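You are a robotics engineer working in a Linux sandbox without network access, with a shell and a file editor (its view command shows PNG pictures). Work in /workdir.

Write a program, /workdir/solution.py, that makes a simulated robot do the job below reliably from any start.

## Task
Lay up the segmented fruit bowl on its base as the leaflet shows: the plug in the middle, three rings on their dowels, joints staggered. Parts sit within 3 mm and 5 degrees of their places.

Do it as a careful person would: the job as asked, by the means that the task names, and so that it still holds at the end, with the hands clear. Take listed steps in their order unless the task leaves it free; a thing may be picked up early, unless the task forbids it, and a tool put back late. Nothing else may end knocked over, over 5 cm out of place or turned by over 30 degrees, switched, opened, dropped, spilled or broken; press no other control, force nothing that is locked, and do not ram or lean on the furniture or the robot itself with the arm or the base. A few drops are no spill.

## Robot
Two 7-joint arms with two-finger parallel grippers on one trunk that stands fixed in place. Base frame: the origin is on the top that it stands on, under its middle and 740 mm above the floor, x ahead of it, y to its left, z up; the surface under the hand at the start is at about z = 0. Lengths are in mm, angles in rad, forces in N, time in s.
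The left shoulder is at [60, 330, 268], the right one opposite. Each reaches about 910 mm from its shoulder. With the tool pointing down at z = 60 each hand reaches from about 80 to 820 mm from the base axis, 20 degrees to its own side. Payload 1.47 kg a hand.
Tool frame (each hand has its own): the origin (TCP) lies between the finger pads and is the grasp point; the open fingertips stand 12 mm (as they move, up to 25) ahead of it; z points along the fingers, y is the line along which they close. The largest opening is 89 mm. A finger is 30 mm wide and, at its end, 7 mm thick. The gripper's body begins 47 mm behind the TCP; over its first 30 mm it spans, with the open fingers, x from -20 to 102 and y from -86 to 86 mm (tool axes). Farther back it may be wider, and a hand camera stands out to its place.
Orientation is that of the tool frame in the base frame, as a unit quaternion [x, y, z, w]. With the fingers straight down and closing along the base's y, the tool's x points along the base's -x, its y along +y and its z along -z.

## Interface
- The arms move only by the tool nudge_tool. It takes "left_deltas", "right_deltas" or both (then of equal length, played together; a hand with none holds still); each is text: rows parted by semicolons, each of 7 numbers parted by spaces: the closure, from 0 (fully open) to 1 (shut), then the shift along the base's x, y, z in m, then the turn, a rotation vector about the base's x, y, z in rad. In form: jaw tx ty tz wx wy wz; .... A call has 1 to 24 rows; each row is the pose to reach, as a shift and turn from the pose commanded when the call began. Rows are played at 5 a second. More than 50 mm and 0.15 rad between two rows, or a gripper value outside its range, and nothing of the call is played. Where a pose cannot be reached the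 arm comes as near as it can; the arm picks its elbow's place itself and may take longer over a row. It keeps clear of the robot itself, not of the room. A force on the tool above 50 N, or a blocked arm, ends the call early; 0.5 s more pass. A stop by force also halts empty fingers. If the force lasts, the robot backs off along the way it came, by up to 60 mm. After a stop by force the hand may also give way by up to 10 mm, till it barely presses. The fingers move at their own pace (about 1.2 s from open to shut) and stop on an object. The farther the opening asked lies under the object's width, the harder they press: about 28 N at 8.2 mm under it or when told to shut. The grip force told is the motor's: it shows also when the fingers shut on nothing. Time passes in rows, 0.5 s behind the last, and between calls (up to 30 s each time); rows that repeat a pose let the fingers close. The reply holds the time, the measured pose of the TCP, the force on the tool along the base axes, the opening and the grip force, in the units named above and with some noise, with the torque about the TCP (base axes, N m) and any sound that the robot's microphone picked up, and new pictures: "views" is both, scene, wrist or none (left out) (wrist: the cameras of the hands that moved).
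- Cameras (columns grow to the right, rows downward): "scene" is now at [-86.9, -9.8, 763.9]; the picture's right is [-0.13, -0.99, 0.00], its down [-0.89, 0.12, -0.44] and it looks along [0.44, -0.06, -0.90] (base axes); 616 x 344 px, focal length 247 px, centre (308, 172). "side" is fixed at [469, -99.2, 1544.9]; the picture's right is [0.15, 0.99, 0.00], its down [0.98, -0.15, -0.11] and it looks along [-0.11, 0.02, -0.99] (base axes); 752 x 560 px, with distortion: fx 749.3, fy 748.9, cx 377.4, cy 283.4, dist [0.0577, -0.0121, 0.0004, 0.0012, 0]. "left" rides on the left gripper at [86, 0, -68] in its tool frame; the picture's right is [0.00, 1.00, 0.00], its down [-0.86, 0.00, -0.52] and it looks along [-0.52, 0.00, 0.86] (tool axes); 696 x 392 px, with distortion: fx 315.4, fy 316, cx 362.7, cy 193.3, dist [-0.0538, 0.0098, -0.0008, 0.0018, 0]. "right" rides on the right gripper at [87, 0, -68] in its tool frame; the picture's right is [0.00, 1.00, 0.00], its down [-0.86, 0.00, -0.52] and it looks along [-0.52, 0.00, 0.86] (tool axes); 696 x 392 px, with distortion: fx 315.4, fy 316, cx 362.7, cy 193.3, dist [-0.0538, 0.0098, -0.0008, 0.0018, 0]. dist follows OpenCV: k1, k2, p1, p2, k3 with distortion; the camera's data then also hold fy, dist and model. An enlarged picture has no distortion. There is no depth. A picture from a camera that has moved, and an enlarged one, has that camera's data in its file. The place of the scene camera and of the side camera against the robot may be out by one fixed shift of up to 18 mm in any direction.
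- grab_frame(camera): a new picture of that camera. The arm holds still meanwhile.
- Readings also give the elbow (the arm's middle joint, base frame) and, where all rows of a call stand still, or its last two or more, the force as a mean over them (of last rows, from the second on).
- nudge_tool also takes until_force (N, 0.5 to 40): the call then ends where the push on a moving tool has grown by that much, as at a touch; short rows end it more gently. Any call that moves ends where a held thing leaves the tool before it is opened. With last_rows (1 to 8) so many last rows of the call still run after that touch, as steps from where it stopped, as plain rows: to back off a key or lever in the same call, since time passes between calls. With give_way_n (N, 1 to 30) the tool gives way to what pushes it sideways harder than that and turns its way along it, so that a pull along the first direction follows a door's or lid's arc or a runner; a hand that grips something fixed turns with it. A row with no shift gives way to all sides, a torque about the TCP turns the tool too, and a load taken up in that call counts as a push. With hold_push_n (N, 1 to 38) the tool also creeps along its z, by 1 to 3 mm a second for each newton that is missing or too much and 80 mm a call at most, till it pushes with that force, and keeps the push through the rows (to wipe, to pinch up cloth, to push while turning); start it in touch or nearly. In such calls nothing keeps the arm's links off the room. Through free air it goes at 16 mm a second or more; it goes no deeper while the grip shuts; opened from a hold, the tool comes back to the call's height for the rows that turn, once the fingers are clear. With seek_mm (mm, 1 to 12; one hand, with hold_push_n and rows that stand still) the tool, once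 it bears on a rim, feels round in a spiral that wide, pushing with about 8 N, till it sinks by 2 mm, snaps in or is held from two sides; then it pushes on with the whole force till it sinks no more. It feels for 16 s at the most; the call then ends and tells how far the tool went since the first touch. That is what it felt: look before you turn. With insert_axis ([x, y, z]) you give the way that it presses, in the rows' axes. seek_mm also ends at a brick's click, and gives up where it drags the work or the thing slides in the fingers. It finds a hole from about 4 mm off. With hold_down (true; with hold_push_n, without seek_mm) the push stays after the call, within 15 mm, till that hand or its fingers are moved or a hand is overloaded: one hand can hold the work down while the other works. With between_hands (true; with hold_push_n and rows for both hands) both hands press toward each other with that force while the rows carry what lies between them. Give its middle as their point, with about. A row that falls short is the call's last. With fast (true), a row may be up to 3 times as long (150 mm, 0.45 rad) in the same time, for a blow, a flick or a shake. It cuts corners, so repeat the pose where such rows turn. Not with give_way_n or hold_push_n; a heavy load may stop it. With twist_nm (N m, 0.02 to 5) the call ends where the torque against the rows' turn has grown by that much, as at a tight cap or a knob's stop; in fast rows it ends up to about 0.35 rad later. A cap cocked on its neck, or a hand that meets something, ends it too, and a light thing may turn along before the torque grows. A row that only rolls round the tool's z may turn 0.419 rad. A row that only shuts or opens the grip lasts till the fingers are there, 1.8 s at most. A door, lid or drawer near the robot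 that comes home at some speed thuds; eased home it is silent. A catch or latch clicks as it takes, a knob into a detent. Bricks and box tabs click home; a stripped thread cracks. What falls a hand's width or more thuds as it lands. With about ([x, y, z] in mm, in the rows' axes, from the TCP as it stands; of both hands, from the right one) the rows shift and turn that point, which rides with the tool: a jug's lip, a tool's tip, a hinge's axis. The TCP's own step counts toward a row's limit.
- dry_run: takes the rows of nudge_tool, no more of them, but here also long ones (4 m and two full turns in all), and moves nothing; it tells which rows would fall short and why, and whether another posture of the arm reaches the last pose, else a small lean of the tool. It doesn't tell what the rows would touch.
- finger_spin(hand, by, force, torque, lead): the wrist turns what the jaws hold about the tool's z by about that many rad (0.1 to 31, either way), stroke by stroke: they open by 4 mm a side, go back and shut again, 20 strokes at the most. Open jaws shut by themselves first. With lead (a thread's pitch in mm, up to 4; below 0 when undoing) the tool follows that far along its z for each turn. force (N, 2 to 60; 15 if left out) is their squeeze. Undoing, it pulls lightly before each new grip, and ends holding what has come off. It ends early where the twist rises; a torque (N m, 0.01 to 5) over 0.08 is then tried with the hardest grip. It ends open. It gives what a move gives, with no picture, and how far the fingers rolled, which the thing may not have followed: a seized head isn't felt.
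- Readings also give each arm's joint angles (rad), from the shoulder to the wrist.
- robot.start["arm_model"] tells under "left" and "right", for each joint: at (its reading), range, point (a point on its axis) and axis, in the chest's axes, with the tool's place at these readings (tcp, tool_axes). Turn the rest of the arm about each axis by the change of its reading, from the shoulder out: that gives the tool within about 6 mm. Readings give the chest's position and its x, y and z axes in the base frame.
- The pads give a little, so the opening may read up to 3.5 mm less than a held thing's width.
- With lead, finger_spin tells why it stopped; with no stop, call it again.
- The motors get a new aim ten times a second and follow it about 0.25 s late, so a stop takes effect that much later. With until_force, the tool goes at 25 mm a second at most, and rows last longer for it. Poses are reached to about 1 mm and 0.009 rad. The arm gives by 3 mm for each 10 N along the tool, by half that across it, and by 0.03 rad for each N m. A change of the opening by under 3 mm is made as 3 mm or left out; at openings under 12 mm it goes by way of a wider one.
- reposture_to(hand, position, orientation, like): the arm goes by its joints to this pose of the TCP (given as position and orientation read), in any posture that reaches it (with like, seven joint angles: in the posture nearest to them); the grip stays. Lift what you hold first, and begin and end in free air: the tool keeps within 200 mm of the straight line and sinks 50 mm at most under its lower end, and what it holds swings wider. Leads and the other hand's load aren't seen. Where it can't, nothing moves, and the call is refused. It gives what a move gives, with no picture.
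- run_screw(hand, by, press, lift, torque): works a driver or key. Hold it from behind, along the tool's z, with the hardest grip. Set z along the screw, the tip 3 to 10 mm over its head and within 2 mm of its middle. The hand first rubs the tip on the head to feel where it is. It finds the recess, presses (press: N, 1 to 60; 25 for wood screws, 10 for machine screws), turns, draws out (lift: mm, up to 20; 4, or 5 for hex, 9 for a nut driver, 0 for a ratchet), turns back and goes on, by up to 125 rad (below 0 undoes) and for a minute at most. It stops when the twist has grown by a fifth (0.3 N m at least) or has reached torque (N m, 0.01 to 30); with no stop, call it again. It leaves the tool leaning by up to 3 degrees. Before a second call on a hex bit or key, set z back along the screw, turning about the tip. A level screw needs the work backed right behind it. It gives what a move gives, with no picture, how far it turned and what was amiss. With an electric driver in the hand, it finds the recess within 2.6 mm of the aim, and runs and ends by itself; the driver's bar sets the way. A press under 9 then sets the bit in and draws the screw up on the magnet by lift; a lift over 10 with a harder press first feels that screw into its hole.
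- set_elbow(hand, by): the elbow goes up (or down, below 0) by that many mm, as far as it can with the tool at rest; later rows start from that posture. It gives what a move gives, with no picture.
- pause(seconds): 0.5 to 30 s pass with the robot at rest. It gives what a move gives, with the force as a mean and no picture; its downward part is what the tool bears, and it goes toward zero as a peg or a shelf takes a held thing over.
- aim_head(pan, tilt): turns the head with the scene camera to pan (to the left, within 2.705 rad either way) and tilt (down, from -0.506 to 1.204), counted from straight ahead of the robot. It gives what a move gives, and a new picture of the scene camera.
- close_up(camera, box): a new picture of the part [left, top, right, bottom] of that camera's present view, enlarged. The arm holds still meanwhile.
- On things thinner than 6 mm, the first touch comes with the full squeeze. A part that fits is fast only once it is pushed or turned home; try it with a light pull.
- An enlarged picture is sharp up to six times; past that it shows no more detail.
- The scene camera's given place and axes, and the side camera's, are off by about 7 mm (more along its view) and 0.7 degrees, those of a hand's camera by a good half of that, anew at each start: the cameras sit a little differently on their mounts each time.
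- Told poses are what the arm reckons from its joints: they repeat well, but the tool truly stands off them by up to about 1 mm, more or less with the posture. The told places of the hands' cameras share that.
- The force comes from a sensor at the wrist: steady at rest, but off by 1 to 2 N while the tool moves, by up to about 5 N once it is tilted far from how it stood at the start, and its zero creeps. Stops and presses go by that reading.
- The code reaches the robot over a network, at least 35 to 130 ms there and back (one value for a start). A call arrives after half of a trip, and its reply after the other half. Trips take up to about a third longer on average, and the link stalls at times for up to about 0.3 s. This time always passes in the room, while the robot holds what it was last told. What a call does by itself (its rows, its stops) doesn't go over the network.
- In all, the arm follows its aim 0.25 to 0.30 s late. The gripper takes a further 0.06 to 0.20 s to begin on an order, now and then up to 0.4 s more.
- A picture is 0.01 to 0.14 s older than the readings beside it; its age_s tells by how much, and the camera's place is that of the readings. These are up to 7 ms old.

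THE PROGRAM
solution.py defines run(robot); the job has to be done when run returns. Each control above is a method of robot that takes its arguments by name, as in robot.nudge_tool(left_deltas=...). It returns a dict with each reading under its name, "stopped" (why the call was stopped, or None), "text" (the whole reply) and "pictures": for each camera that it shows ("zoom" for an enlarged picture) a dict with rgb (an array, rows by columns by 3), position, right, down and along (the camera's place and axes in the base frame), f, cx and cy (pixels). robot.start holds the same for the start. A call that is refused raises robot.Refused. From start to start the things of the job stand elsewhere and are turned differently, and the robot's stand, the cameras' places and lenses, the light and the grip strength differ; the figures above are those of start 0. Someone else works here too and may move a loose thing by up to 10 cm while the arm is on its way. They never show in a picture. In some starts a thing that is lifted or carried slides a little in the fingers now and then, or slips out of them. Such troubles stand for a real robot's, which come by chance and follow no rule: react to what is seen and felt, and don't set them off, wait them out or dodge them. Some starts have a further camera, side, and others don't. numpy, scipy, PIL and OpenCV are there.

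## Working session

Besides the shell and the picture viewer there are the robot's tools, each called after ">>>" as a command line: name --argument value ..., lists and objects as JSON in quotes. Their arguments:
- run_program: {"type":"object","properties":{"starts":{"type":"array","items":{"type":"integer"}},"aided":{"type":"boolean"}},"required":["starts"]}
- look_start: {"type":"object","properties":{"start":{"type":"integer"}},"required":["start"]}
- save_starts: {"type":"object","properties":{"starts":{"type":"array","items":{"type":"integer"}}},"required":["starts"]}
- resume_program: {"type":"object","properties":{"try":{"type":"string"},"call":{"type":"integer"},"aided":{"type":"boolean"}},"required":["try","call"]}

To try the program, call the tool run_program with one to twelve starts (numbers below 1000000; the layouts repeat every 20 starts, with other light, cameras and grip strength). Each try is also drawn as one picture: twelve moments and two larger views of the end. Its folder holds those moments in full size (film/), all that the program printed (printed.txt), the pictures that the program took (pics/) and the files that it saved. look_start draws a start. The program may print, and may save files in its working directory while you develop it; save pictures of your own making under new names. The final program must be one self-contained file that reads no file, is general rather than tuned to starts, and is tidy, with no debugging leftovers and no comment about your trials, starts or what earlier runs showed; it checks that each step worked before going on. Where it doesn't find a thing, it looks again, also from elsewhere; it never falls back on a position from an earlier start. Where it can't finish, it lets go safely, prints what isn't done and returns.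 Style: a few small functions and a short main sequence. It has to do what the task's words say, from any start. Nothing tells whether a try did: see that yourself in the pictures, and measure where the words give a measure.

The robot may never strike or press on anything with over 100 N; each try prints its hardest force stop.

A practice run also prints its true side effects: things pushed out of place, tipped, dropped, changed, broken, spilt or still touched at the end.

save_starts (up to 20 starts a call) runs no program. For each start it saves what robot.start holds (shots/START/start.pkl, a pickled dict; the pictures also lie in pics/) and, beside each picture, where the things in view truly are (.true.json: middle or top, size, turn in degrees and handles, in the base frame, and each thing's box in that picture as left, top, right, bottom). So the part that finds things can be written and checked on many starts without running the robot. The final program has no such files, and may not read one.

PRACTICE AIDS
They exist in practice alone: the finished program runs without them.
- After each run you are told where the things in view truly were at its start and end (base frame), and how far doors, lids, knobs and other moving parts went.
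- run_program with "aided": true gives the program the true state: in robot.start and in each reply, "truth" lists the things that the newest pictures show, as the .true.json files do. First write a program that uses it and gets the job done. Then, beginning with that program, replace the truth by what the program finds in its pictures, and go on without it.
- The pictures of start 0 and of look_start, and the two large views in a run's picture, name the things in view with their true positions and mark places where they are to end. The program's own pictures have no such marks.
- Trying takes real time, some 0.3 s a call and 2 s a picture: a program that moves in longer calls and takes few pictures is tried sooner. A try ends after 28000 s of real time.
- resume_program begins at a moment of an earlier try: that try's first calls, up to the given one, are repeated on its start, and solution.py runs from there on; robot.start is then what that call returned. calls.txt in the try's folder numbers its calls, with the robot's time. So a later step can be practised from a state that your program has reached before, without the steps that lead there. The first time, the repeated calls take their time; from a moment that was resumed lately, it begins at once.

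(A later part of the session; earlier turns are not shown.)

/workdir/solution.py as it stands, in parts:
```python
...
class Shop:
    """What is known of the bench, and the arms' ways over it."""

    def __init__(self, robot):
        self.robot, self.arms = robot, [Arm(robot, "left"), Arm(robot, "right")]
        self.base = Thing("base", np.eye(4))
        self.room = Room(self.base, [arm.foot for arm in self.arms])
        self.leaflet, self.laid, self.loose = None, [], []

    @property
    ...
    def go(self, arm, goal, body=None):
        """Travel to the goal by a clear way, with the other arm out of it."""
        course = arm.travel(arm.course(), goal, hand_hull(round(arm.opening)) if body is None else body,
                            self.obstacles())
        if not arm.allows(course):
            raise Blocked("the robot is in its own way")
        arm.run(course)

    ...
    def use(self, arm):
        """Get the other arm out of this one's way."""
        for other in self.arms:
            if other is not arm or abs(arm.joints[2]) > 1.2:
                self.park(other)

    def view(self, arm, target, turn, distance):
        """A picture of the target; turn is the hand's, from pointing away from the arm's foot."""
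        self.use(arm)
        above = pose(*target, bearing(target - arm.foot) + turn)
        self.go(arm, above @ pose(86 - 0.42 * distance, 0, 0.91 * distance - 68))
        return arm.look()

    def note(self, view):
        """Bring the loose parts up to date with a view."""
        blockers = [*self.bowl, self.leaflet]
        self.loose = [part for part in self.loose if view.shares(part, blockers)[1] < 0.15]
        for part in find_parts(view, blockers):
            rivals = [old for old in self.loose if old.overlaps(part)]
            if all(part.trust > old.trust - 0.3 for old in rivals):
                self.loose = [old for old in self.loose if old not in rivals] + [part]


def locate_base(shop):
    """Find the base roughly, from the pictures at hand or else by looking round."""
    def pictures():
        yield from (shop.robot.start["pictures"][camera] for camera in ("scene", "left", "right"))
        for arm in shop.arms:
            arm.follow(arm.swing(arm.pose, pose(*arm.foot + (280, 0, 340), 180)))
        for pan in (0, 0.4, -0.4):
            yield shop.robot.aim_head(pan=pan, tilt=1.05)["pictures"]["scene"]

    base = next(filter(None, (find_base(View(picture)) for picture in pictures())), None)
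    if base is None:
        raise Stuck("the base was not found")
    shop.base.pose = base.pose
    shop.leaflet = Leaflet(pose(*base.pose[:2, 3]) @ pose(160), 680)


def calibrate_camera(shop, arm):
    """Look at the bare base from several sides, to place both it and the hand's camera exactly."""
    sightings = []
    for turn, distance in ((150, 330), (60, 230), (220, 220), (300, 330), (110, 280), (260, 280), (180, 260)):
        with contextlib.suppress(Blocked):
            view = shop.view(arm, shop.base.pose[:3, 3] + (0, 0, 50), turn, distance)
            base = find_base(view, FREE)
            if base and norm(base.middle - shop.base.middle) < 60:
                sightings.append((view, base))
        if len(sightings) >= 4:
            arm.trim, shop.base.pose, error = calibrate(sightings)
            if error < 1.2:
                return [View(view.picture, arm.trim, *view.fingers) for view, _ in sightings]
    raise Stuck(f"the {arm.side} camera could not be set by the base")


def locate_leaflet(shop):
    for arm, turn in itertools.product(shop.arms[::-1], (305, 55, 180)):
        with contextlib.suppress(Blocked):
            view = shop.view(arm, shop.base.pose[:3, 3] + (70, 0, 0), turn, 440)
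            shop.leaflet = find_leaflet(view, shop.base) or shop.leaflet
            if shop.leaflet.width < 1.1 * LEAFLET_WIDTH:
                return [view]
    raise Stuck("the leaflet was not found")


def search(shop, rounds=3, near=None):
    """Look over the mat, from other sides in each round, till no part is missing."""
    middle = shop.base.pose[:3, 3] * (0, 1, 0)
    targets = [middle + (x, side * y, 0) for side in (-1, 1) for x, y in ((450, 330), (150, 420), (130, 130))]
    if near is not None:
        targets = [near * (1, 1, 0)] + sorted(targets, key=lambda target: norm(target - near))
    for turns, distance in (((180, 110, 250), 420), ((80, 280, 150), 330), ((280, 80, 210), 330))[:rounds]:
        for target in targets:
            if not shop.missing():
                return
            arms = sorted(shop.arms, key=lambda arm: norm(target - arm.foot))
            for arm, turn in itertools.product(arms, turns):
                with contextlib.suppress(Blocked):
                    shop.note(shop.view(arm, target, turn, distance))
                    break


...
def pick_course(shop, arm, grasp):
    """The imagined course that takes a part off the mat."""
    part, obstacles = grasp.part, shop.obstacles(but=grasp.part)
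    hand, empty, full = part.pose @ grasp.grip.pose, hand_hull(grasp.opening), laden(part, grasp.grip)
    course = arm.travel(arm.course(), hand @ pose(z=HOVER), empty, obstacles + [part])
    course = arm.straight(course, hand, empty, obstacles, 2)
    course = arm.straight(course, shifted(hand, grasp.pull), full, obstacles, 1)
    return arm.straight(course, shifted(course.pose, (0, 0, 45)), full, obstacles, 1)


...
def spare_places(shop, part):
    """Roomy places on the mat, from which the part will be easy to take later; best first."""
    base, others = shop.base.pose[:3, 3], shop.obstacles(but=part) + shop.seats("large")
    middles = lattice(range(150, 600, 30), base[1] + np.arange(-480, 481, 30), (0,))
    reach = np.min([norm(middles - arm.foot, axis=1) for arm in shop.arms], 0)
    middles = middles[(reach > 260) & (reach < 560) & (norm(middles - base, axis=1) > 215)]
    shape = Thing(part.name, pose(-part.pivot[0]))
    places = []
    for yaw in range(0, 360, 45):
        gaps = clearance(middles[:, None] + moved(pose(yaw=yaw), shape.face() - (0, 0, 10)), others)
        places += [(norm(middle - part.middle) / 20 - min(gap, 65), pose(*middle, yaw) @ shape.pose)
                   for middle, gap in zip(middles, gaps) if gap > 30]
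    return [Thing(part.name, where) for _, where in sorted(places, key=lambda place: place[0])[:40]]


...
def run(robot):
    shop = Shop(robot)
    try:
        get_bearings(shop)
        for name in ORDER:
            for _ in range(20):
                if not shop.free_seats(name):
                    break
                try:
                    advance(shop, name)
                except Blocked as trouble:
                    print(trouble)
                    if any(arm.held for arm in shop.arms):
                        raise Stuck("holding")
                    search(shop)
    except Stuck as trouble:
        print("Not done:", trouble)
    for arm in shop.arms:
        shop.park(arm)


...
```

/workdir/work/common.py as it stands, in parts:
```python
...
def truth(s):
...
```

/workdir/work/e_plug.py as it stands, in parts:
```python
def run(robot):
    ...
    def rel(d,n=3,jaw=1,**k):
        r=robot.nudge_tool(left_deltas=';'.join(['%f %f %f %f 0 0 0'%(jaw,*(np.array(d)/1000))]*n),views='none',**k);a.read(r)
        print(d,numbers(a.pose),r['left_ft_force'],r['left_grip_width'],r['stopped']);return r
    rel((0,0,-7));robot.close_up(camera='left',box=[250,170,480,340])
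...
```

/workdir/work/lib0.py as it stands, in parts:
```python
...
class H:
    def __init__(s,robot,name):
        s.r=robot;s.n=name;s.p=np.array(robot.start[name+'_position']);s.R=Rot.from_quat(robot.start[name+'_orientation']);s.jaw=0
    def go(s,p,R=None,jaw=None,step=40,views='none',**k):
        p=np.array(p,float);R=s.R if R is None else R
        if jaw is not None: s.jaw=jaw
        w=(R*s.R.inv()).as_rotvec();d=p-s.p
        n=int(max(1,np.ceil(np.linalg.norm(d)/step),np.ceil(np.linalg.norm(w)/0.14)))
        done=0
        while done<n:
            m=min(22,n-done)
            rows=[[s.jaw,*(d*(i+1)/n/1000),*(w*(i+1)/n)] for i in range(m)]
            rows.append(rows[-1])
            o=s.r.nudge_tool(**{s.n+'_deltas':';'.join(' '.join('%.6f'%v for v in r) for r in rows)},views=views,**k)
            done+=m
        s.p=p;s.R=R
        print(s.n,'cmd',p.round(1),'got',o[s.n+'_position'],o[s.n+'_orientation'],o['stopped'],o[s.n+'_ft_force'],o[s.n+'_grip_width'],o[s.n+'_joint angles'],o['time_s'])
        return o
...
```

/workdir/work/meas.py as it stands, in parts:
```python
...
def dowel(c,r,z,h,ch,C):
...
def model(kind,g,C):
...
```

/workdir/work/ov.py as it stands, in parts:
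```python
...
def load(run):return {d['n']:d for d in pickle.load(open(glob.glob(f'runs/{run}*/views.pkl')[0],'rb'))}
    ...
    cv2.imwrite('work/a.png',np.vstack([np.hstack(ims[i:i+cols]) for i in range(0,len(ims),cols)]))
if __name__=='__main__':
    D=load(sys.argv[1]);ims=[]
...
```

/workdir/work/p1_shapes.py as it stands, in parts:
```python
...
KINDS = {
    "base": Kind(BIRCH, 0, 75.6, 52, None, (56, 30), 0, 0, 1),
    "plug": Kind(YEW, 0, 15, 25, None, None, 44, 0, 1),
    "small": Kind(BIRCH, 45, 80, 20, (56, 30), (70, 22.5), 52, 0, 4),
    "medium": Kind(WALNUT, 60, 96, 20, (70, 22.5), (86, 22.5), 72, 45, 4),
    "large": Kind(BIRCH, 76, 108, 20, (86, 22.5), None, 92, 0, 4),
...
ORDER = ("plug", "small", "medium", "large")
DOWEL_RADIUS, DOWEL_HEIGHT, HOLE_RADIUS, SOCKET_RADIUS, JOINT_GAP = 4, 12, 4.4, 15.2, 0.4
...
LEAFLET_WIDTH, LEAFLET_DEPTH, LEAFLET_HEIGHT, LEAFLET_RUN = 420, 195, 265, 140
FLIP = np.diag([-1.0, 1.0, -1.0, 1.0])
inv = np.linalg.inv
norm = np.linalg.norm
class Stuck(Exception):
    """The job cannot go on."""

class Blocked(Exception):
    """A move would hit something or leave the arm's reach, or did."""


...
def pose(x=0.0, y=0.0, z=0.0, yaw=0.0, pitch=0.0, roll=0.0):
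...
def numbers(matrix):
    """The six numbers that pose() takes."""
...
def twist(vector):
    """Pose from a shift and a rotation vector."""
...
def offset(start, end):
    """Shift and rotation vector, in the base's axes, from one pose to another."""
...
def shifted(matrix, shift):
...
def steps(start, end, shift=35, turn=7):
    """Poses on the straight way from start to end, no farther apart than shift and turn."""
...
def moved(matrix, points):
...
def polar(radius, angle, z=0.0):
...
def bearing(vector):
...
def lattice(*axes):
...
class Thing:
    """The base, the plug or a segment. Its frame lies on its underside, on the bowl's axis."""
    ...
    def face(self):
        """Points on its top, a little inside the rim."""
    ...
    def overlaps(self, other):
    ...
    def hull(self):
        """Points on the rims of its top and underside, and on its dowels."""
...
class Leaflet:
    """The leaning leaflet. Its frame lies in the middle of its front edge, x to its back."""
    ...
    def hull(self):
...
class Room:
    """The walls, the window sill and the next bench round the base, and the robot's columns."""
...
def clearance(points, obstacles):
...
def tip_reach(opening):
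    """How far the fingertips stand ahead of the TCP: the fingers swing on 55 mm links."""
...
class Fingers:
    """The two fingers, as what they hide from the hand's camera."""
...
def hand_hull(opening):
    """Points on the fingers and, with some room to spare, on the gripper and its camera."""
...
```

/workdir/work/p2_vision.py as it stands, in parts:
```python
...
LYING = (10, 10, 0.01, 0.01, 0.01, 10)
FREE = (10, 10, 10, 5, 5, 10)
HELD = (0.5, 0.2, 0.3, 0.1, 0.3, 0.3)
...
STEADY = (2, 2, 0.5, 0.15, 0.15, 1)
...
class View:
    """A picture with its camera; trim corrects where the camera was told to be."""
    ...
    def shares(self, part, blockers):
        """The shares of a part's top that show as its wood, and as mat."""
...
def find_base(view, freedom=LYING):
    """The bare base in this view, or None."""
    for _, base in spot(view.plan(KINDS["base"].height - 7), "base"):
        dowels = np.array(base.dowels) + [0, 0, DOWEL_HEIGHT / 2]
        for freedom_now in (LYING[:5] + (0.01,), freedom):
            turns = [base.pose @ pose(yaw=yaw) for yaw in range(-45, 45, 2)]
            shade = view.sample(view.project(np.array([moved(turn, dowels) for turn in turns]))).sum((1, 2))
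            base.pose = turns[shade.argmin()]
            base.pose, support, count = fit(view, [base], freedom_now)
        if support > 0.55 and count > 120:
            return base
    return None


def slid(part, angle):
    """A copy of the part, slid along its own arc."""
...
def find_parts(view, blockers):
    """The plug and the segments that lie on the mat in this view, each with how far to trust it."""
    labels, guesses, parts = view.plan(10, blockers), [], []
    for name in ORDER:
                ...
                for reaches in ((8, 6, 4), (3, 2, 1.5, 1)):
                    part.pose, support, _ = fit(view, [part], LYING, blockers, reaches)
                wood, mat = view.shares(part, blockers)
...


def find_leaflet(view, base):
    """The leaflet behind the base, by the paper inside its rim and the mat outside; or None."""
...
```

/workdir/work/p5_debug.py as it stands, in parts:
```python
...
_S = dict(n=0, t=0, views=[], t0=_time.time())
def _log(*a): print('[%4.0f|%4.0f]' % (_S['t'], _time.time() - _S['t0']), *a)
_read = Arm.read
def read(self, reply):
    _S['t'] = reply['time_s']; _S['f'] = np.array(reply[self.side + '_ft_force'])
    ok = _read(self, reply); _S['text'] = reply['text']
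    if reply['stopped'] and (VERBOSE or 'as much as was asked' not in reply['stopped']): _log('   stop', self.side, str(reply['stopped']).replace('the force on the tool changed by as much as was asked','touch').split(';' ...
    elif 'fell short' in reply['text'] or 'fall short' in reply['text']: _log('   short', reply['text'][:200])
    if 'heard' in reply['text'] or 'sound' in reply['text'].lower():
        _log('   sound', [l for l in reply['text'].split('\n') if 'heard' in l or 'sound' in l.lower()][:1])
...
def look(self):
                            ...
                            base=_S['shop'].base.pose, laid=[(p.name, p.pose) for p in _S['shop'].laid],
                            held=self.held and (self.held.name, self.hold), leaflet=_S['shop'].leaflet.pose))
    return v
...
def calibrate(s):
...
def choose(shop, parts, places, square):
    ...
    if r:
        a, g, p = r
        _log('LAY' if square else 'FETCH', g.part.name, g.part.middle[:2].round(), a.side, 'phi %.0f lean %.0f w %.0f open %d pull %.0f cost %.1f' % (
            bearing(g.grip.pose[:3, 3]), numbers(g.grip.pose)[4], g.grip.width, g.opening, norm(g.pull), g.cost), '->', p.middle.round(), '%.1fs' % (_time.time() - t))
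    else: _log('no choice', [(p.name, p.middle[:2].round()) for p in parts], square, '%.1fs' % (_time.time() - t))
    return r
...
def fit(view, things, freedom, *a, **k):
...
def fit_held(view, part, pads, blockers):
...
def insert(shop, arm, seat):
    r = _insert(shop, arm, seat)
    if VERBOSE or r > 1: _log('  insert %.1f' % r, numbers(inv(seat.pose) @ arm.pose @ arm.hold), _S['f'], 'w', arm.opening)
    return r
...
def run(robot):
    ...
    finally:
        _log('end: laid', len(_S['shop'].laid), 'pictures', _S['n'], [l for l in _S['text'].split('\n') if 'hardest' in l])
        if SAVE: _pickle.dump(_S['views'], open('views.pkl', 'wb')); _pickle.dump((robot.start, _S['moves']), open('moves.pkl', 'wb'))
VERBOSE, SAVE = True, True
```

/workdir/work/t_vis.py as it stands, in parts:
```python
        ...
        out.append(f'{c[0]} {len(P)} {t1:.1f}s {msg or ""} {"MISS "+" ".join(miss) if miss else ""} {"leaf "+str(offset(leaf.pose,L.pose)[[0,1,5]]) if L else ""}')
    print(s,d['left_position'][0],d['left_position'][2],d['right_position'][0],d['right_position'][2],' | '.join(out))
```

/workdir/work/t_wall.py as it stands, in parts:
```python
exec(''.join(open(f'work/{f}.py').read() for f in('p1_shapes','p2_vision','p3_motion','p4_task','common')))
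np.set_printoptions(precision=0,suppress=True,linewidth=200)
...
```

View /workdir/work/a.png

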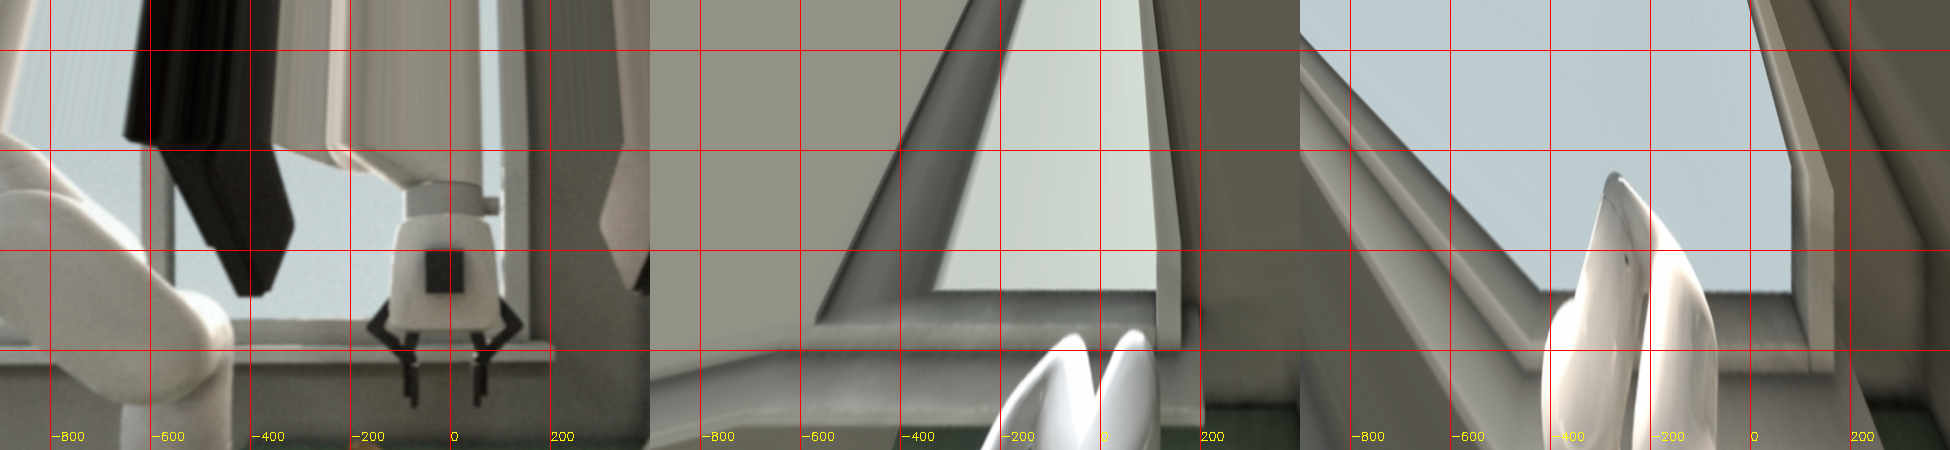

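```bash
cd /workdir && cat > work/p3_motion.py <<'E'


# ---------------------------------------------------------------- moving

WRIST, LINK_RADIUS, FULL_OPENING, HOVER = 247, 50, 88.9, 85
TIGHT, ROOMY = 2.5, 15  # least clearance of straight moves, and of travel
# an imagined state of an arm, with the legs (lists of poses) that lead there
Course = namedtuple("Course", "pose joints legs")
# pose: the hand's, in the part's frame; square: fit for laying the part on the bowl
Grip = namedtuple("Grip", "name pose width square cost")
# pull: the shift that gets the part out from under the bowl's rim
Grasp = namedtuple("Grasp", "part grip opening pull cost")


class Arm:
    """One arm with its hand and camera. load is the grip on the part that it holds, if any."""

    def __init__(self, robot, side):
        self.robot, self.side, self.sign = robot, side, 1 if side == "left" else -1
        self.model = {key: np.array(value) for key, value in robot.start["arm_model"][side].items()}
        self.chest = pose(*robot.start["chest position"])
        self.chest[:3, :3] = np.transpose(robot.start["chest axes"])
        self.tool = pose(*self.model["tcp"])
        self.tool[:3, :3] = self.model["tool_axes"].T
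        self.foot = moved(self.chest, self.model["point"][0]) * (1, 1, 0)
        self.jaw, self.trim, self.load = 0.0, np.eye(4), None
        self.read(robot.start)

    def read(self, reply):
        self.pose = pose(*reply[self.side + "_position"])
        self.pose[:3, :3] = Rotation.from_quat(reply[self.side + "_orientation"]).as_matrix() @ FLIP[:3, :3]
        self.joints = np.array(reply[self.side + "_joint angles"])
        self.opening = reply[self.side + "_grip_width"]
        if self.load and self.opening < self.load.width - 5:
            name, self.load = self.load.name, None
            raise Setback(f"a {name} part slipped out of the {self.side} hand")
        return not reply["stopped"]

    def look(self):
        picture = self.robot.grab_frame(camera=self.side)["pictures"][self.side]
        return View(picture, self.trim, Fingers(self.pose, self.opening))

    def rows(self, poses):
        rows, last = [], np.zeros(3)
        for goal in poses:
            shift, turn = np.split(offset(self.pose, goal), 2)
            last = min(turn, turn * (1 - 360 / max(norm(turn), 1)), key=lambda way: norm(way - last))
            rows.append(" ".join(f"{value:.6f}" for value in (self.jaw, *shift / 1000, *np.radians(last))))
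        return {self.side + "_deltas": ";".join(rows)}

    def follow(self, poses, **options):
        """Go through the poses. Tells whether nothing stopped the arm."""
        return all(self.read(self.robot.nudge_tool(**self.rows(poses[first:first + 20]), views="none", **options))
                   for first in range(0, len(poses), 20))

    def move(self, goal):
        return self.follow(steps(self.pose, goal))

    def feel(self, goal, force=10, pace=5):
        """Go slowly and straight to the goal. Tells whether nothing was in the way."""
        return self.follow(steps(self.pose, goal, pace), until_force=force)

    def press(self, force):
        self.follow([self.pose] * 8, hold_push_n=force)

    def grip(self, opening):
        self.jaw = float(np.clip(1 - opening / FULL_OPENING, 0, 1))
        self.follow([self.pose] * 3)

    def run(self, course):
        for leg in course.legs:
            if not self.follow(leg) or norm(offset(self.pose, leg[-1])) > 8:
                raise Setback(f"the {self.side} arm was stopped on its way")

    def unwind(self):
        """In free air, bring the elbow back to a little inward of upright."""
        turn = np.radians(bearing(self.pose[:3, 3] - self.foot)) * self.model["axis"][0, 2]
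        first = min(turn, 0.45 * turn) - 0.35
        if abs(self.joints[0] - first) > 0.25:
            like = [first, self.joints[1], 0.8 * (turn - first), self.joints[3], 0, *self.joints[5:]]
            with contextlib.suppress(self.robot.Refused):
                self.read(self.robot.reposture_to(
                    hand=self.side, position=self.pose[:3, 3].tolist(), like=list(map(float, like)),
                    orientation=Rotation.from_matrix((self.pose @ FLIP)[:3, :3]).as_quat().tolist()))

    def allows(self, course):
        """Whether the robot itself finds the course in reach and clear of its own body."""
        stride = 1 + sum(map(len, course.legs)) // (24 - len(course.legs))
        poses = [goal for leg in course.legs for goal in leg[::-stride][::-1]]
        try:
            return not poses or "fall short" not in self.robot.dry_run(**self.rows(poses))["text"]
        except self.robot.Refused:
            return False

    def chain(self, joints):
        """The hand's pose, and each joint's place and axis, at these joint angles."""
        frame, points, axes = self.chest, [], []
        for point, axis, angle in zip(self.model["point"], self.model["axis"], joints - self.model["at"]):
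            points.append(moved(frame, point))
            axes.append(frame[:3, :3] @ axis)
            turn = np.eye(4)
            turn[:3, :3] = cv2.Rodrigues(axis * angle)[0]
            turn[:3, 3] = point - turn[:3, :3] @ point
            frame = frame @ turn
        return frame @ self.tool @ FLIP, np.array(points), np.array(axes)

    def links(self, joints):
        """Middles of balls that fill the arm from the elbow on; elbow and wrist bulge outward."""
        _, points, axes = self.chain(joints)
        elbow, wrist = points[3] + 68 * self.sign * axes[3], points[5] + 50 * self.sign * axes[5]
        waist = points[5] + 0.55 * axes[4] * ((points[3] - points[5]) @ axes[4])
        return np.vstack([points[[2, 3, 5, 6]], np.linspace(elbow, waist, 4), np.linspace(wrist, waist, 4)])

    def solve(self, joints, goal):
        """The nearest joint angles for a pose close by, as the robot would choose them."""
        start, (low, high) = joints, self.model["range"].T
        for _ in range(6):
            hand, points, axes = self.chain(joints)
            miss = offset(hand, goal) * (1, 1, 1, 3.5, 3.5, 3.5)
            if norm(miss) < 2:
                if (np.minimum(joints - low, high - joints) > 0.15).all() and abs(joints - start).max() < 0.6:
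                    return joints
                break
            slopes = np.hstack([np.cross(axes, hand[:3, 3] - points), 200 * axes])
            joints = joints + slopes @ np.linalg.solve(slopes.T @ slopes + 20 * np.eye(6), miss)
        raise Setback("a pose is out of reach")

    def course(self):
        return Course(self.pose, self.joints, [])

    def extend(self, course, leg, body, obstacles, margin):
        """The course with one more leg, on which body (points in the hand frame) keeps clear."""
        fine = [step for start, end in zip([course.pose] + leg, leg) for step in steps(start, end, max(8, 3 * margin))]
        swept = np.array([moved(step, body) for step in [course.pose] + fine])
        if not keeps_clear(swept, obstacles, margin, strict=margin == ROOMY):
            raise Setback("the hand would hit something")
        joints = list(itertools.accumulate(leg, self.solve, initial=course.joints))
        if not keeps_clear(np.array([self.links(angles) for angles in joints]), obstacles, LINK_RADIUS):
            raise Setback("the arm would hit something")
        return Course(leg[-1], joints[-1], course.legs + [leg])

    def straight(self, course, goal, body, obstacles, margin=TIGHT):
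        if norm(offset(course.pose, goal)) < 2:
            return course
        return self.extend(course, steps(course.pose, goal), body, obstacles, margin)

    def swing(self, start, end):
        """Poses round the arm's foot; the hand turns the way that keeps the last joint off its stops."""
        def coordinates(hand):
            wrist = (hand @ pose(z=WRIST))[:3, 3] - self.foot
            z, yaw, pitch, roll = numbers(hand)[2:]
            return np.array([norm(wrist[:2]), bearing(wrist), z, (yaw - bearing(wrist)) % 360, pitch, roll])

        first, last = coordinates(start), coordinates(end)
        change = last - first
        count = 1 + int(max(norm(change[:3] * (1, max(first[0], last[0]) / 57, 1)) / 32,
                            norm([change[1] + change[3], *change[4:]]) / 6.5))
        poses = [start]
        for radius, turn, z, yaw, pitch, roll in np.linspace(first, last, count + 1)[1:]:
            hand = pose(*self.foot + polar(radius, turn), yaw + turn, pitch, roll) @ pose(z=-WRIST)
            hand[2, 3] = z
            poses += steps(poses[-1], hand, 42)
        return poses[1:]

    def travel(self, course, goal, body, obstacles):
        """The course continued up, across and down to the goal, as low as is clear."""
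        if norm(offset(course.pose, goal)) < 15:
            return self.straight(course, goal, body, obstacles)
        for height in (0, 150, 200, 260, 340):
            if 0 < height <= min(course.pose[2, 3], goal[2, 3]):
                continue
            start, end = (shifted(hand, (0, 0, max(0, height - hand[2, 3]))) for hand in (course.pose, goal))
            with contextlib.suppress(Setback):
                across = self.extend(self.straight(course, start, body, obstacles), self.swing(start, end),
                                     body, obstacles, ROOMY)
                return self.straight(across, goal, body, obstacles)
        raise Setback(f"the {self.side} arm has no clear way")


def keeps_clear(swept, obstacles, margin, strict=False):
    """Whether moving points keep the margin from all obstacles, or else come no nearer than at first."""
    lowest = swept[..., 2].min()
    for obstacle in obstacles:
        if isinstance(obstacle, Thing) and lowest > obstacle.middle[2] + 40 + margin:
            continue
        gaps = obstacle.distance(swept).min(1)
        if gaps.min() < (margin if strict else min(margin, gaps[0] - 0.5)):
            return False
    return True


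@functools.cache
def grips(name):
    """Ways to hold a part: across its wall anywhere, upright or leaning, or by a dowel."""
    kind, found = KINDS[name], []
    inner = np.sqrt(kind.inner ** 2 - 15 ** 2) if kind.inner else -kind.outer
    places = (itertools.product((0, -12, 12, -24, 24, -34, 34), (-90, 90)) if kind.inner else
              itertools.product((0,), range(0, 360, 20)))

    def add(tips, yaw, lean, width, square, cost):
        hand = pose(*tips + (0, 0, 15 * np.sin(np.radians(lean))), yaw, lean) @ pose(z=tip_reach(width))
        found.append(Grip(name, hand, width, square, cost + lean / 10))

    for (along, turn), lean in itertools.product(places, (0, 15, 30, 45, 55)):
        square = abs(along) <= 12 and lean <= (15 if kind.inner else 0)
        low = 11.5 if square and not kind.inner else 3.5
        add(polar((kind.outer + inner) / 2, along, low), along + turn, lean, kind.outer - inner, square, abs(along) / 12)
    for foot, yaw, lean in itertools.product(Thing(name, None).dowels, range(0, 360, 45), (0, 25)):
        add(foot + (0, 0, 2.5), yaw, lean, 2 * DOWEL_RADIUS, False, 7)
    return found


def laden(grip):
    """Points on the hand and on the part that it holds, in the hand frame."""
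    return np.vstack([hand_hull(round(grip.width)), Thing(grip.name, inv(grip.pose)).hull()])


def grasps(part, obstacles, centre, square):
    """The grips that have room round a lying part; centre is the bowl's."""
    near = [thing for thing in obstacles if thing.distance(part.middle) < 260]
    outward = polar(1, bearing(part.middle - centre))

    def room(start, end, body, things):
        return clearance(np.vstack([moved(step, body) for step in steps(start, end, 12)]), things)

    for grip, play in itertools.product(grips(part.name), (14, 8)):
        hand, opening = part.pose @ grip.pose, round(grip.width + play)
        empty, full = hand_hull(opening), laden(grip)
        if (square and not grip.square) or moved(hand, empty)[:, 2].min() < TIGHT:
            continue
        gap = room(hand @ pose(z=HOVER), hand, empty, near)
        if gap < TIGHT or room(hand @ pose(z=HOVER), hand, empty, [part]) < 1.5:
            continue
        for pull in (0, 15, 30, 45):
            out = shifted(hand, pull * outward)
            rising = room(out, shifted(out, (0, 0, 120)), full, near)
            if rising > TIGHT and room(hand, out, full, near) > 1:
                cost = max(0, 9 - min(gap, rising)) / 2 + (14 - play) / 6 + pull / 15
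                yield Grasp(part, grip, opening, pull * outward, grip.cost + cost)
                if rising > 6:
                    break
E
cat > work/p4_task.py <<'E'


# ---------------------------------------------------------------- the workshop

class Shop:
    """What is known of the bench, and the arms' ways over it."""

    def __init__(self, robot):
        self.robot, self.arms = robot, [Arm(robot, "left"), Arm(robot, "right")]
        self.base = Thing("base", np.eye(4))
        self.room = Room(self.base, [arm.foot for arm in self.arms])
        self.leaflet, self.laid, self.loose, self.tried = None, [], [], []

    @property
    def bowl(self):
        return [self.base, *self.laid]

    def obstacles(self, but=None):
        return [self.room, self.leaflet, *self.bowl, *(part for part in self.loose if part is not but)]

    def seats(self, name):
        kind = KINDS[name]
        return [Thing(name, self.base.pose @ pose(z=kind.seat, yaw=kind.turn + 90 * index))
                for index in range(kind.count)]

    def free_seats(self, name):
        return [seat for seat in self.seats(name) if all(norm(seat.middle - part.middle) > 5 for part in self.laid)]

    def missing(self):
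        names = [part.name for part in self.laid + self.loose + [arm.load for arm in self.arms if arm.load]]
        return [name for name in ORDER if names.count(name) < KINDS[name].count]

    def failures(self, hand):
        """How often something was tried in vain with the hand at about this pose."""
        return sum(norm(offset(hand, other)) < 12 for other in self.tried)

    def go(self, arm, goal):
        body = laden(arm.load) if arm.load else hand_hull(round(arm.opening))
        course = arm.travel(arm.course(), goal, body, self.obstacles())
        if not arm.allows(course):
            raise Setback("the robot is in its own way")
        arm.run(course)

    def home(self, arm):
        place = np.array([330, self.base.pose[1, 3] + arm.sign * 410, 310])
        return pose(*place, bearing(place - arm.foot) + 180)

    def at_home(self, arm):
        return norm(offset(arm.pose, self.home(arm))) < 45

    def park(self, arm):
        if self.at_home(arm):
            return
        try:
            self.go(arm, self.home(arm))
        except Setback:
            self.go(arm, pose(*arm.pose[:2, 3], max(arm.pose[2, 3], 310), numbers(arm.pose)[3]))
            arm.unwind()
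            self.go(arm, self.home(arm))
        arm.unwind()

    def make_way(self, arm):
        """Get the other arm out of this one's way."""
        self.park(next(other for other in self.arms if other is not arm))

    def view(self, arm, target, turn, distance):
        """A picture of the target; turn is the hand's, from pointing away from the arm's foot."""
        self.make_way(arm)
        above = pose(*target, bearing(target - arm.foot) + turn)
        self.go(arm, above @ pose(86 - 0.42 * distance, 0, 0.91 * distance - 68))
        return arm.look()

    def note(self, view):
        """Bring the loose parts up to date with a view."""
        blockers = [*self.bowl, self.leaflet]
        self.loose = [part for part in self.loose if view.shares(part, blockers)[1] < 0.15]
        for part in find_parts(view, blockers):
            rivals = [old for old in self.loose if old.overlaps(part)]
            if all(part.trust > old.trust - 0.3 for old in rivals):
                self.loose = [old for old in self.loose if old not in rivals] + [part]


def locate_base(shop):
    """Find the base roughly, in the pictures at hand or else by looking round."""
    def pictures():
        yield from (shop.robot.start["pictures"][camera] for camera in ("scene", "left", "right"))
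        for arm in shop.arms:
            arm.unwind()
            arm.follow(arm.swing(arm.pose, pose(*arm.foot + (280, 0, 340), 180)))
        for pan in (0, 0.4, -0.4):
            yield shop.robot.aim_head(pan=pan, tilt=1.05)["pictures"]["scene"]

    base = next(filter(None, (find_base(View(picture)) for picture in pictures())), None)
    if base is None:
        raise Stuck("the base was not found")
    shop.base.pose = base.pose
    shop.leaflet = Leaflet(pose(*base.pose[:2, 3]) @ pose(160), 1.6 * LEAFLET_WIDTH)


def calibrate_camera(shop, arm):
    """Look at the bare base from several sides, to place both it and the hand's camera exactly."""
    sightings = []
    for turn, distance in ((60, 330), (140, 230), (220, 220), (300, 330), (260, 280), (180, 260), (100, 280)):
        with contextlib.suppress(Setback):
            view = shop.view(arm, shop.base.pose[:3, 3] + (0, 0, 50), 180 + arm.sign * (turn - 180), distance)
            base = find_base(view, FREE)
            if base and norm(base.middle - shop.base.middle) < 60:
                sightings.append((view, base))
        if len(sightings) >= 4:
            trim, where, error = calibrate(sightings)
            if error < 1.2:
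                arm.trim, shop.base.pose = trim, where
                return [View(view.picture, trim, *view.fingers) for view, _ in sightings]
    raise Stuck(f"the {arm.side} camera could not be set by the base")


def locate_leaflet(shop):
    for arm, turn in itertools.product(shop.arms[::-1], (55, 180, 305)):
        with contextlib.suppress(Setback):
            view = shop.view(arm, shop.base.pose[:3, 3] + (70, 0, 0), 180 + arm.sign * (turn - 180), 440)
            leaflet = find_leaflet(view, shop.base)
            if leaflet:
                shop.leaflet = leaflet
                return view
    raise Stuck("the leaflet was not found")


def search(shop, near=None):
    """Look over the mat, from other sides in each round, till no part is missing."""
    middle = shop.base.pose[:3, 3] * (0, 1, 0)
    targets = [middle + (x, side * y, 0) for side in (-1, 1) for x, y in ((450, 330), (150, 420), (130, 130))]
    if near is not None:
        targets = [near * (1, 1, 0)] + sorted(targets, key=lambda target: norm(target - near))
    for turns, distance in (((180, 110, 250), 420), ((80, 280, 150), 330), ((280, 80, 210), 330)):
        for target in targets:
            if not shop.missing():
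                return
            for arm, turn in itertools.product(sorted(shop.arms, key=lambda arm: norm(target - arm.foot)), turns):
                with contextlib.suppress(Setback):
                    shop.note(shop.view(arm, target, turn, distance))
                    break


def get_bearings(shop):
    """Find the base, set the hands' cameras by it, and find the leaflet and the parts."""
    locate_base(shop)
    shop.arms[1].unwind()
    views = [view for arm in shop.arms for view in calibrate_camera(shop, arm)]
    for view in views + [locate_leaflet(shop)]:
        shop.note(view)
    search(shop)


# ---------------------------------------------------------------- choosing

# where a held part waits, from its place: outward, to pass between its neighbours, and up
OUTWARD, OVER_RING, OVER_DOWELS = 3, 50, DOWEL_HEIGHT + 2.5


def over(place, height):
    return place.pose @ pose(OUTWARD if place.kind.inner else 0, 0, height)


def pick_course(shop, arm, grasp):
    """The imagined course that takes a part off the mat."""
    part, obstacles = grasp.part, shop.obstacles(but=grasp.part)
    hand, empty, full = part.pose @ grasp.grip.pose, hand_hull(grasp.opening), laden(grasp.grip)
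    course = arm.travel(arm.course(), hand @ pose(z=HOVER), empty, obstacles + [part])
    course = arm.straight(course, hand, empty, obstacles, 2)
    course = arm.straight(course, shifted(hand, grasp.pull), full, obstacles, 1)
    return arm.straight(course, shifted(course.pose, (0, 0, 45)), full, obstacles, 1)


def set_courses(shop, arm, course, grip, places, obstacles):
    """Those places that a held part can be brought to, each with the course to just over it."""
    def strain(place):
        hand = place.pose @ grip.pose
        turn = (numbers(hand)[3] - bearing(hand[:3, 3] - arm.foot)) % 360
        return abs(turn - 180) // 110 + shop.failures(hand)

    for place in sorted(places, key=strain)[:12]:
        with contextlib.suppress(Setback):
            there = arm.travel(course, over(place, OVER_RING) @ grip.pose, laden(grip), obstacles)
            yield place, there, arm.straight(there, over(place, OVER_DOWELS) @ grip.pose, laden(grip), obstacles, 1)


def seat_places(shop, name):
    seats = shop.free_seats(name)
    return [slid(seat, angle) for seat in seats for angle in range(0, 360, 40)] if name == "plug" else seats


def spare_places(shop, part):
    """Roomy places on the mat, from which the part will be easy to take later; best first."""
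    base, others = shop.base.pose[:3, 3], shop.obstacles(but=part) + shop.seats("large")
    middles = lattice(range(150, 600, 30), base[1] + np.arange(-480, 481, 30), (0,))
    reach = np.min([norm(middles - arm.foot, axis=1) for arm in shop.arms], 0)
    middles = middles[(reach > 260) & (reach < 560) & (norm(middles - base, axis=1) > 215)]
    shape, places = Thing(part.name, pose(-part.pivot[0])), []
    for yaw in range(0, 360, 45):
        gaps = clearance(middles[:, None] + moved(pose(yaw=yaw), shape.face() - (0, 0, 10)), others)
        places += [(norm(middle - part.middle) / 20 - min(gap, 65), pose(*middle, yaw) @ shape.pose)
                   for middle, gap in zip(middles, gaps) if gap > 30]
    return [Thing(part.name, where) for _, where in sorted(places, key=lambda place: place[0])[:40]]


def choose(shop, parts, places, square):
    """The best arm and grasp for bringing one of the parts to one of the places, or None."""
    options = [(grasp.cost + abs(norm(part.middle - arm.foot) - 400) / 150 + 0.5 * shop.at_home(arm)
                + 4 * shop.failures(part.pose @ grasp.grip.pose), arm, grasp)
               for part in parts for grasp in grasps(part, shop.obstacles(but=part), shop.base.middle, square)
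               for arm in shop.arms if norm(part.middle - arm.foot) < 880]
    for _, arm, grasp in sorted(options, key=lambda option: option[0]):
        with contextlib.suppress(Setback):
            course = pick_course(shop, arm, grasp)
            if any(set_courses(shop, arm, course, grasp.grip, places, shop.obstacles(but=grasp.part))):
                shop.make_way(arm)
                if arm.allows(course):
                    return arm, grasp._replace(grip=grasp.grip._replace(square=square))
    return None


def hemmed_in(shop, part):
    """Whether the growing bowl would keep the hands from taking this part when its turn comes."""
    if part.name == "plug" or norm(part.middle - shop.base.middle) > 220:
        return False
    rings = [seat for name in ORDER[:ORDER.index(part.name) + 1] for seat in shop.seats(name)]
    return not any(grasps(part, [shop.room, shop.leaflet, shop.base, *rings], shop.base.middle, True))


def choices(shop, name):
    """What to pick up next, best first: to clear the bowl's way, to lay, or to bring within easy reach."""
    parts = [part for part in shop.loose if part.name == name]
    for part in shop.loose:
        if hemmed_in(shop, part):
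            yield choose(shop, [part], spare_places(shop, part), False)
    yield choose(shop, parts, seat_places(shop, name), True)
    neighbours = [other for other in shop.loose
                  if other not in parts and any(norm(other.middle - part.middle) < 130 for part in parts)]
    for part in parts + neighbours:
        yield choose(shop, [part], spare_places(shop, part), False)


# ---------------------------------------------------------------- handling

def look_closely(shop, arm, part):
    """The part as it lies under the hand now."""
    part.trust = -np.inf
    shop.note(arm.look())
    shop.loose = [other for other in shop.loose if other is not part]
    for other in shop.loose:
        if other.name == part.name and norm(other.middle - part.middle) < 10:
            return Thing(other.name, pose(*other.pose[:3, 3]) @ pose(yaw=numbers(part.pose)[3])) if False else other
    raise Setback(f"a {part.name} part is not where it was")


def take(shop, arm, grasp):
    """Go over the part, look at it again, and pick it up."""
    shop.tried.append(grasp.part.pose @ grasp.grip.pose)
    arm.grip(grasp.opening)
    shop.go(arm, grasp.part.pose @ grasp.grip.pose @ pose(z=HOVER))
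    part = look_closely(shop, arm, grasp.part)
    hand = part.pose @ grasp.grip.pose
    pick_course(shop, arm, grasp._replace(part=part))
    arm.move(hand @ pose(z=HOVER - 25))
    part.trust = -np.inf
    if arm.feel(hand):
        arm.grip(0)
        if -4.5 < arm.opening - grasp.grip.width < 2:
            shop.loose.remove(part)
            arm.load = grasp.grip._replace(pose=inv(part.pose) @ arm.pose)
            if grasp.pull.any():
                arm.feel(shifted(arm.pose, grasp.pull + (0, 0, 0.5)))
            arm.feel(shifted(arm.pose, (0, 0, 45)), 15)
            return
        arm.grip(grasp.opening)
    arm.move(arm.pose @ pose(z=HOVER))
    raise Setback(f"a {part.name} part was not gripped")


def carry(shop, arm, places):
    """Bring the held part to just over the best of the places. Gives that place, or None."""
    for place, there, down in set_courses(shop, arm, arm.course(), arm.load, places, shop.obstacles()):
        if arm.allows(down):
            shop.tried.append(place.pose @ arm.load.pose)
            arm.run(there)
            return place
    return None


def release(arm):
    arm.load = None
    arm.grip(arm.opening + 13)
    arm.move(arm.pose @ pose(z=55))


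def put_down(shop, arm):
    """Put the held part on a roomy place of the mat."""
    place = carry(shop, arm, spare_places(shop, Thing(arm.load.name, arm.pose @ inv(arm.load.pose))))
    if place is None:
        raise Stuck("there is no place to put a part down")
    arm.feel(place.pose @ pose(z=-3) @ arm.load.pose, 5, 4)
    place.pose = pose(*(arm.pose @ inv(arm.load.pose))[:2, 3], 0, numbers(place.pose)[3])
    shop.loose.append(place)
    release(arm)


def sight(shop, arm, seat):
    """The seat as one picture of both the held part and the bowl shows it; renews the grip's pose."""
    view, part = arm.look(), Thing(seat.name, arm.pose @ inv(arm.load.pose))
    held = fit_held(view, part, arm.pose @ pose(z=-16), shop.bowl)
    bowl = fit(view, shop.bowl, STEADY, [Thing(seat.name, held.pose)], (3, 2, 1.5, 1, 1))
    if min(held.support, bowl.support) < 0.4:
        raise Setback(f"a {seat.name} part and its seat do not show well enough")
    arm.load = arm.load._replace(pose=inv(held.pose) @ arm.pose)
    return Thing(seat.name, bowl.pose @ inv(shop.base.pose) @ seat.pose)


def insert(shop, arm, seat):
    """Lower the held part onto its seat. Gives how high it stands there, or None if it is not in."""
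    target = sight(shop, arm, seat)
    arm.feel(over(target, OVER_DOWELS) @ arm.load.pose, 6)
    target = sight(shop, arm, seat)
    arm.feel(target.pose @ pose(z=OVER_DOWELS) @ arm.load.pose, 6)
    arm.feel(target.pose @ pose(z=-2) @ arm.load.pose, 12, 1.5)
    target = sight(shop, arm, seat)
    middle = pose(*seat.pivot)
    x, y, z, yaw, pitch, roll = numbers(inv(target.pose @ middle) @ arm.pose @ inv(arm.load.pose) @ middle)
    entered = z < (DOWEL_HEIGHT - 2.5 if seat.kind.inner else KINDS["base"].height - seat.kind.seat - 1.5)
    return z if entered and np.hypot(x, y) < 1.8 and np.hypot(pitch, roll) < 3.5 else None


def press_home(arm, seat):
    """Press a part that sits tight down with the shut fingers. Gives how high it still stands."""
    home = pose(*seat.middle + (0, 0, seat.kind.height / 2 + tip_reach(0)), numbers(arm.pose)[3])
    arm.move(home @ pose(z=20))
    arm.grip(0)
    arm.feel(home @ pose(z=-2), 5, 3)
    for force in (28, 38):
        if arm.pose[2, 3] - home[2, 3] > 0.8:
            arm.press(force)
    height = arm.pose[2, 3] - home[2, 3]
    arm.move(home @ pose(z=50))
    return height


def lay(shop, arm):
    """Put the held part on a free seat. Tells whether there was a way to one."""
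    seat = carry(shop, arm, seat_places(shop, arm.load.name))
    if seat is None:
        return False
    for _ in range(4):
        height = insert(shop, arm, seat)
        if height is not None:
            release(arm)
            shop.laid.append(seat)
            if height > 1 and press_home(arm, seat) > 2:
                raise Stuck(f"a {seat.name} part does not go all the way down")
            return True
        arm.feel(shifted(arm.pose, (0, 0, seat.pose[2, 3] + 36 - (arm.pose @ inv(arm.load.pose))[2, 3])), 25)
    return False


def advance(shop, name):
    """One step toward the next part of this kind lying on its seat."""
    for arm in shop.arms:
        if arm.load:
            if not (arm.load.square and lay(shop, arm)):
                put_down(shop, arm)
            return
    choice = next(filter(None, choices(shop, name)), None)
    if choice is None and not all(map(shop.at_home, shop.arms)):
        for arm in shop.arms:
            shop.park(arm)
    elif choice is None:
        raise Stuck(f"no {name} part was found within reach")
    else:
        take(shop, *choice)


def lay_all(shop, name):
    for _ in range(50):
        if not shop.free_seats(name):
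            return
        try:
            advance(shop, name)
        except Setback as setback:
            print(setback)
            if not any(arm.load for arm in shop.arms):
                search(shop, min(shop.arms, key=shop.at_home).pose[:3, 3])
    raise Stuck(f"the {name} parts could not be laid")


def run(robot):
    shop = Shop(robot)
    try:
        get_bearings(shop)
        for name in ORDER:
            lay_all(shop, name)
    except Stuck as trouble:
        print("Not done:", trouble)
    for arm in shop.arms:
        with contextlib.suppress(Setback):
            shop.park(arm)
E
python3 - <<'E'
s=open('/workdir/work/p4_task.py').read()
s=s.replace("return Thing(other.name, pose(*other.pose[:3, 3]) @ pose(yaw=numbers(part.pose)[3])) if False else other","return other")
s=s.replace("    shop.loose.append(place)\n","    shop.loose.append(place if place.kind.inner else slid(place, -numbers(place.pose)[3]))\n")
open('/workdir/work/p4_task.py','w').write(s)
s=open('/workdir/work/p1_shapes.py').read()
s=s.replace('''class Blocked(Exception):
    """A move would hit something or leave the arm's reach, or did."""''','''class Setback(Exception):
    """A step failed or would fail; another way may still work."""''')
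open('/workdir/work/p1_shapes.py','w').write(s)
s=open('/workdir/work/p2_vision.py').read()
s=s.replace("part.pose, support, _ = fit(view, [part], LYING, blockers, reaches)","part.pose, support, _ = fit(view, [part], LYING if part.kind.inner else STANDING, blockers, reaches)")
s=s.replace("FREE = (10,","STANDING = (10, 10, 0.01, 0.01, 0.01, 0.01)\nFREE = (10,")
s=s.replace("for freedom_now in (LYING[:5] + (0.01,), freedom):","for freedom_now in (STANDING, freedom):")
open('/workdir/work/p2_vision.py','w').write(s)
s=open('/workdir/work/p5_debug.py').read()
s=s.replace("held=self.held and (self.held.name, self.hold)","held=self.load and (self.load.name, inv(self.load.pose))")
s=s.replace("a, g, p = r","a, g = r").replace(" '->', p.middle.round(),","")
s=s.replace("""    if VERBOSE or r > 1: _log('  insert %.1f' % r, numbers(inv(seat.pose) @ arm.pose @ arm.hold), _S['f'], 'w', arm.opening)""",
"""    m = pose(*seat.pivot)
    if VERBOSE or r is None or r > 1: _log('  insert', r and round(r, 1), seat.middle.round(), numbers(inv(seat.pose @ m) @ arm.pose @ inv(arm.load.pose) @ m), _S['f'], 'w', arm.opening)""")
s=s.replace("""    ok = _read(self, reply); _S['text'] = reply['text']
""","""    _S['text'] = reply['text']
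    try: ok = _read(self, reply)
    except Setback: _log('   LOST', reply['stopped'], numbers(self.pose), self.opening); raise
""")
open('/workdir/work/p5_debug.py','w').write(s)
E
cat > work/mock.py <<'E'
# kinematic mock: planner and task logic with perfect sight
exec(''.join(open(f'/workdir/work/{f}.py').read() for f in('p1_shapes','p2_vision','p3_motion','p4_task','common')))
np.set_printoptions(precision=0,suppress=True,linewidth=200)
class Refused(Exception):pass
class Mock:
    Refused=Refused
    def __init__(s,start):
        s.start=start;s.a={n:Arm(s,n) for n in('left','right')};s.t=0;s.w={n:88.9 for n in s.a};s.width=0;s.worst=1e9
    def reply(s):
        o={'stopped':None,'text':''}
        for n,a in s.a.items():
            P=a.chain(a.joints)[0]@FLIP;o.update({n+'_position':P[:3,3],n+'_orientation':Rotation.from_matrix(P[:3,:3]).as_quat(),n+'_joint angles':a.joints,n+'_grip_width':s.w[n]})
        return o
    def ik(s,a,j,g):
        for _ in range(30):
            h,p,ax=a.chain(j);m=offset(h,g)*(1,1,1,3.5,3.5,3.5)
            if norm(m)<.1:break
            J=np.hstack([np.cross(ax,h[:3,3]-p),200*ax]);j=j+J@np.linalg.solve(J.T@J+20*np.eye(6),m*min(1,40/norm(m)))
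        return j
    def nudge_tool(s,views=None,**k):
        n='left' if 'left_deltas' in k else 'right';a=s.a[n];P=a.chain(a.joints)[0];last=np.zeros(6)
        for r in k[n+'_deltas'].split(';'):
            r=np.array(r.split(),float);d=np.r_[r[1:4]*1000,np.degrees(r[4:])]
            assert norm((d-last)[:3])<50 and norm((d-last)[3:])<8.59,(d,last);last=d
            g=shifted(twist(d)@shifted(P,-P[:3,3]),P[:3,3]);a.joints=s.ik(a,a.joints,g);s.t+=.2
        s.t+=.6;s.w[n]=max(88.9*(1-r[0]),s.width if r[0]==1 else 0);return s.reply()
    def dry_run(s,**k):return {'text':''}
    def reposture_to(s,hand,position,orientation,like):
        a=s.a[hand];a.joints=s.ik(a,np.array(like),a.chain(a.joints)[0]);s.t+=2;return s.reply()
Arm.look=lambda s:None
Shop.note=lambda s,v:None
def look_closely(shop,arm,part):return part
def sight(shop,arm,seat):return seat
def insert(shop,arm,seat):
    arm.move(seat.pose@arm.load.pose);return 0
_take=take
def take(shop,arm,g):
    shop.robot.width=g.grip.width
    if not g.grip.square or g.cost>2:LOG.append('%s %s%s %s phi%.0f lean%.0f w%.0f o%d p%.0f c%.1f'%('lay' if g.grip.square else 'FETCH',g.part.name,g.part.middle[:2],arm.side[0],bearing(g.grip.pose[:3,3]),numbers(g.grip.pose)[4],g.grip.width,g.opening,norm(g.pull),g.cost))
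    _take(shop,arm,g)
def get_bearings(shop):
    shop.base.pose=pose(*BASE);shop.leaflet=Leaflet(shop.base.pose@pose(160),672);shop.arms[1].unwind();bad=0
    for arm in shop.arms:
        for turn,dist in ((60,330),(140,230),(220,220),(300,330)):
            try:shop.view(arm,shop.base.pose[:3,3]+(0,0,50),180+arm.sign*(turn-180),dist)
            except Setback as e:LOG.append(f'calib {arm.side} {turn} {e}')
    try:shop.view(arm,shop.base.pose[:3,3]+(70,0,0),305,440)
    except Setback as e:LOG.append(f'leaf {e}')
    shop.leaflet=LEAF;shop.loose=list(PARTS)
if __name__=='__main__':
  for s in map(int,sys.argv[1:]):
    LOG=[];t0=time.time();PARTS,LEAF=truth(s);LEAF.width+=8;BASE=BASES[s]
    r=Mock(pickle.load(open(f'/workdir/shots/{s}/start.pkl','rb')));run(r)
    print(s,'cpu %.0f robot %.0f'%(time.time()-t0,r.t),'; '.join(LOG),flush=True)
E
export OMP_NUM_THREADS=1; (python3 work/mock.py 0 2 4 6 8 10 12 14 16 18 > work/o1.txt 2>&1 & python3 work/mock.py 1 3 5 7 9 11 13 15 17 19 > work/o2.txt 2>&1; wait); cat work/o1.txt work/o2.txt | cut -c1-420
```

```text
Still running in the background as job /tmp/bash_jobs.1000/30d47192dcb9 (pid 2222).
```

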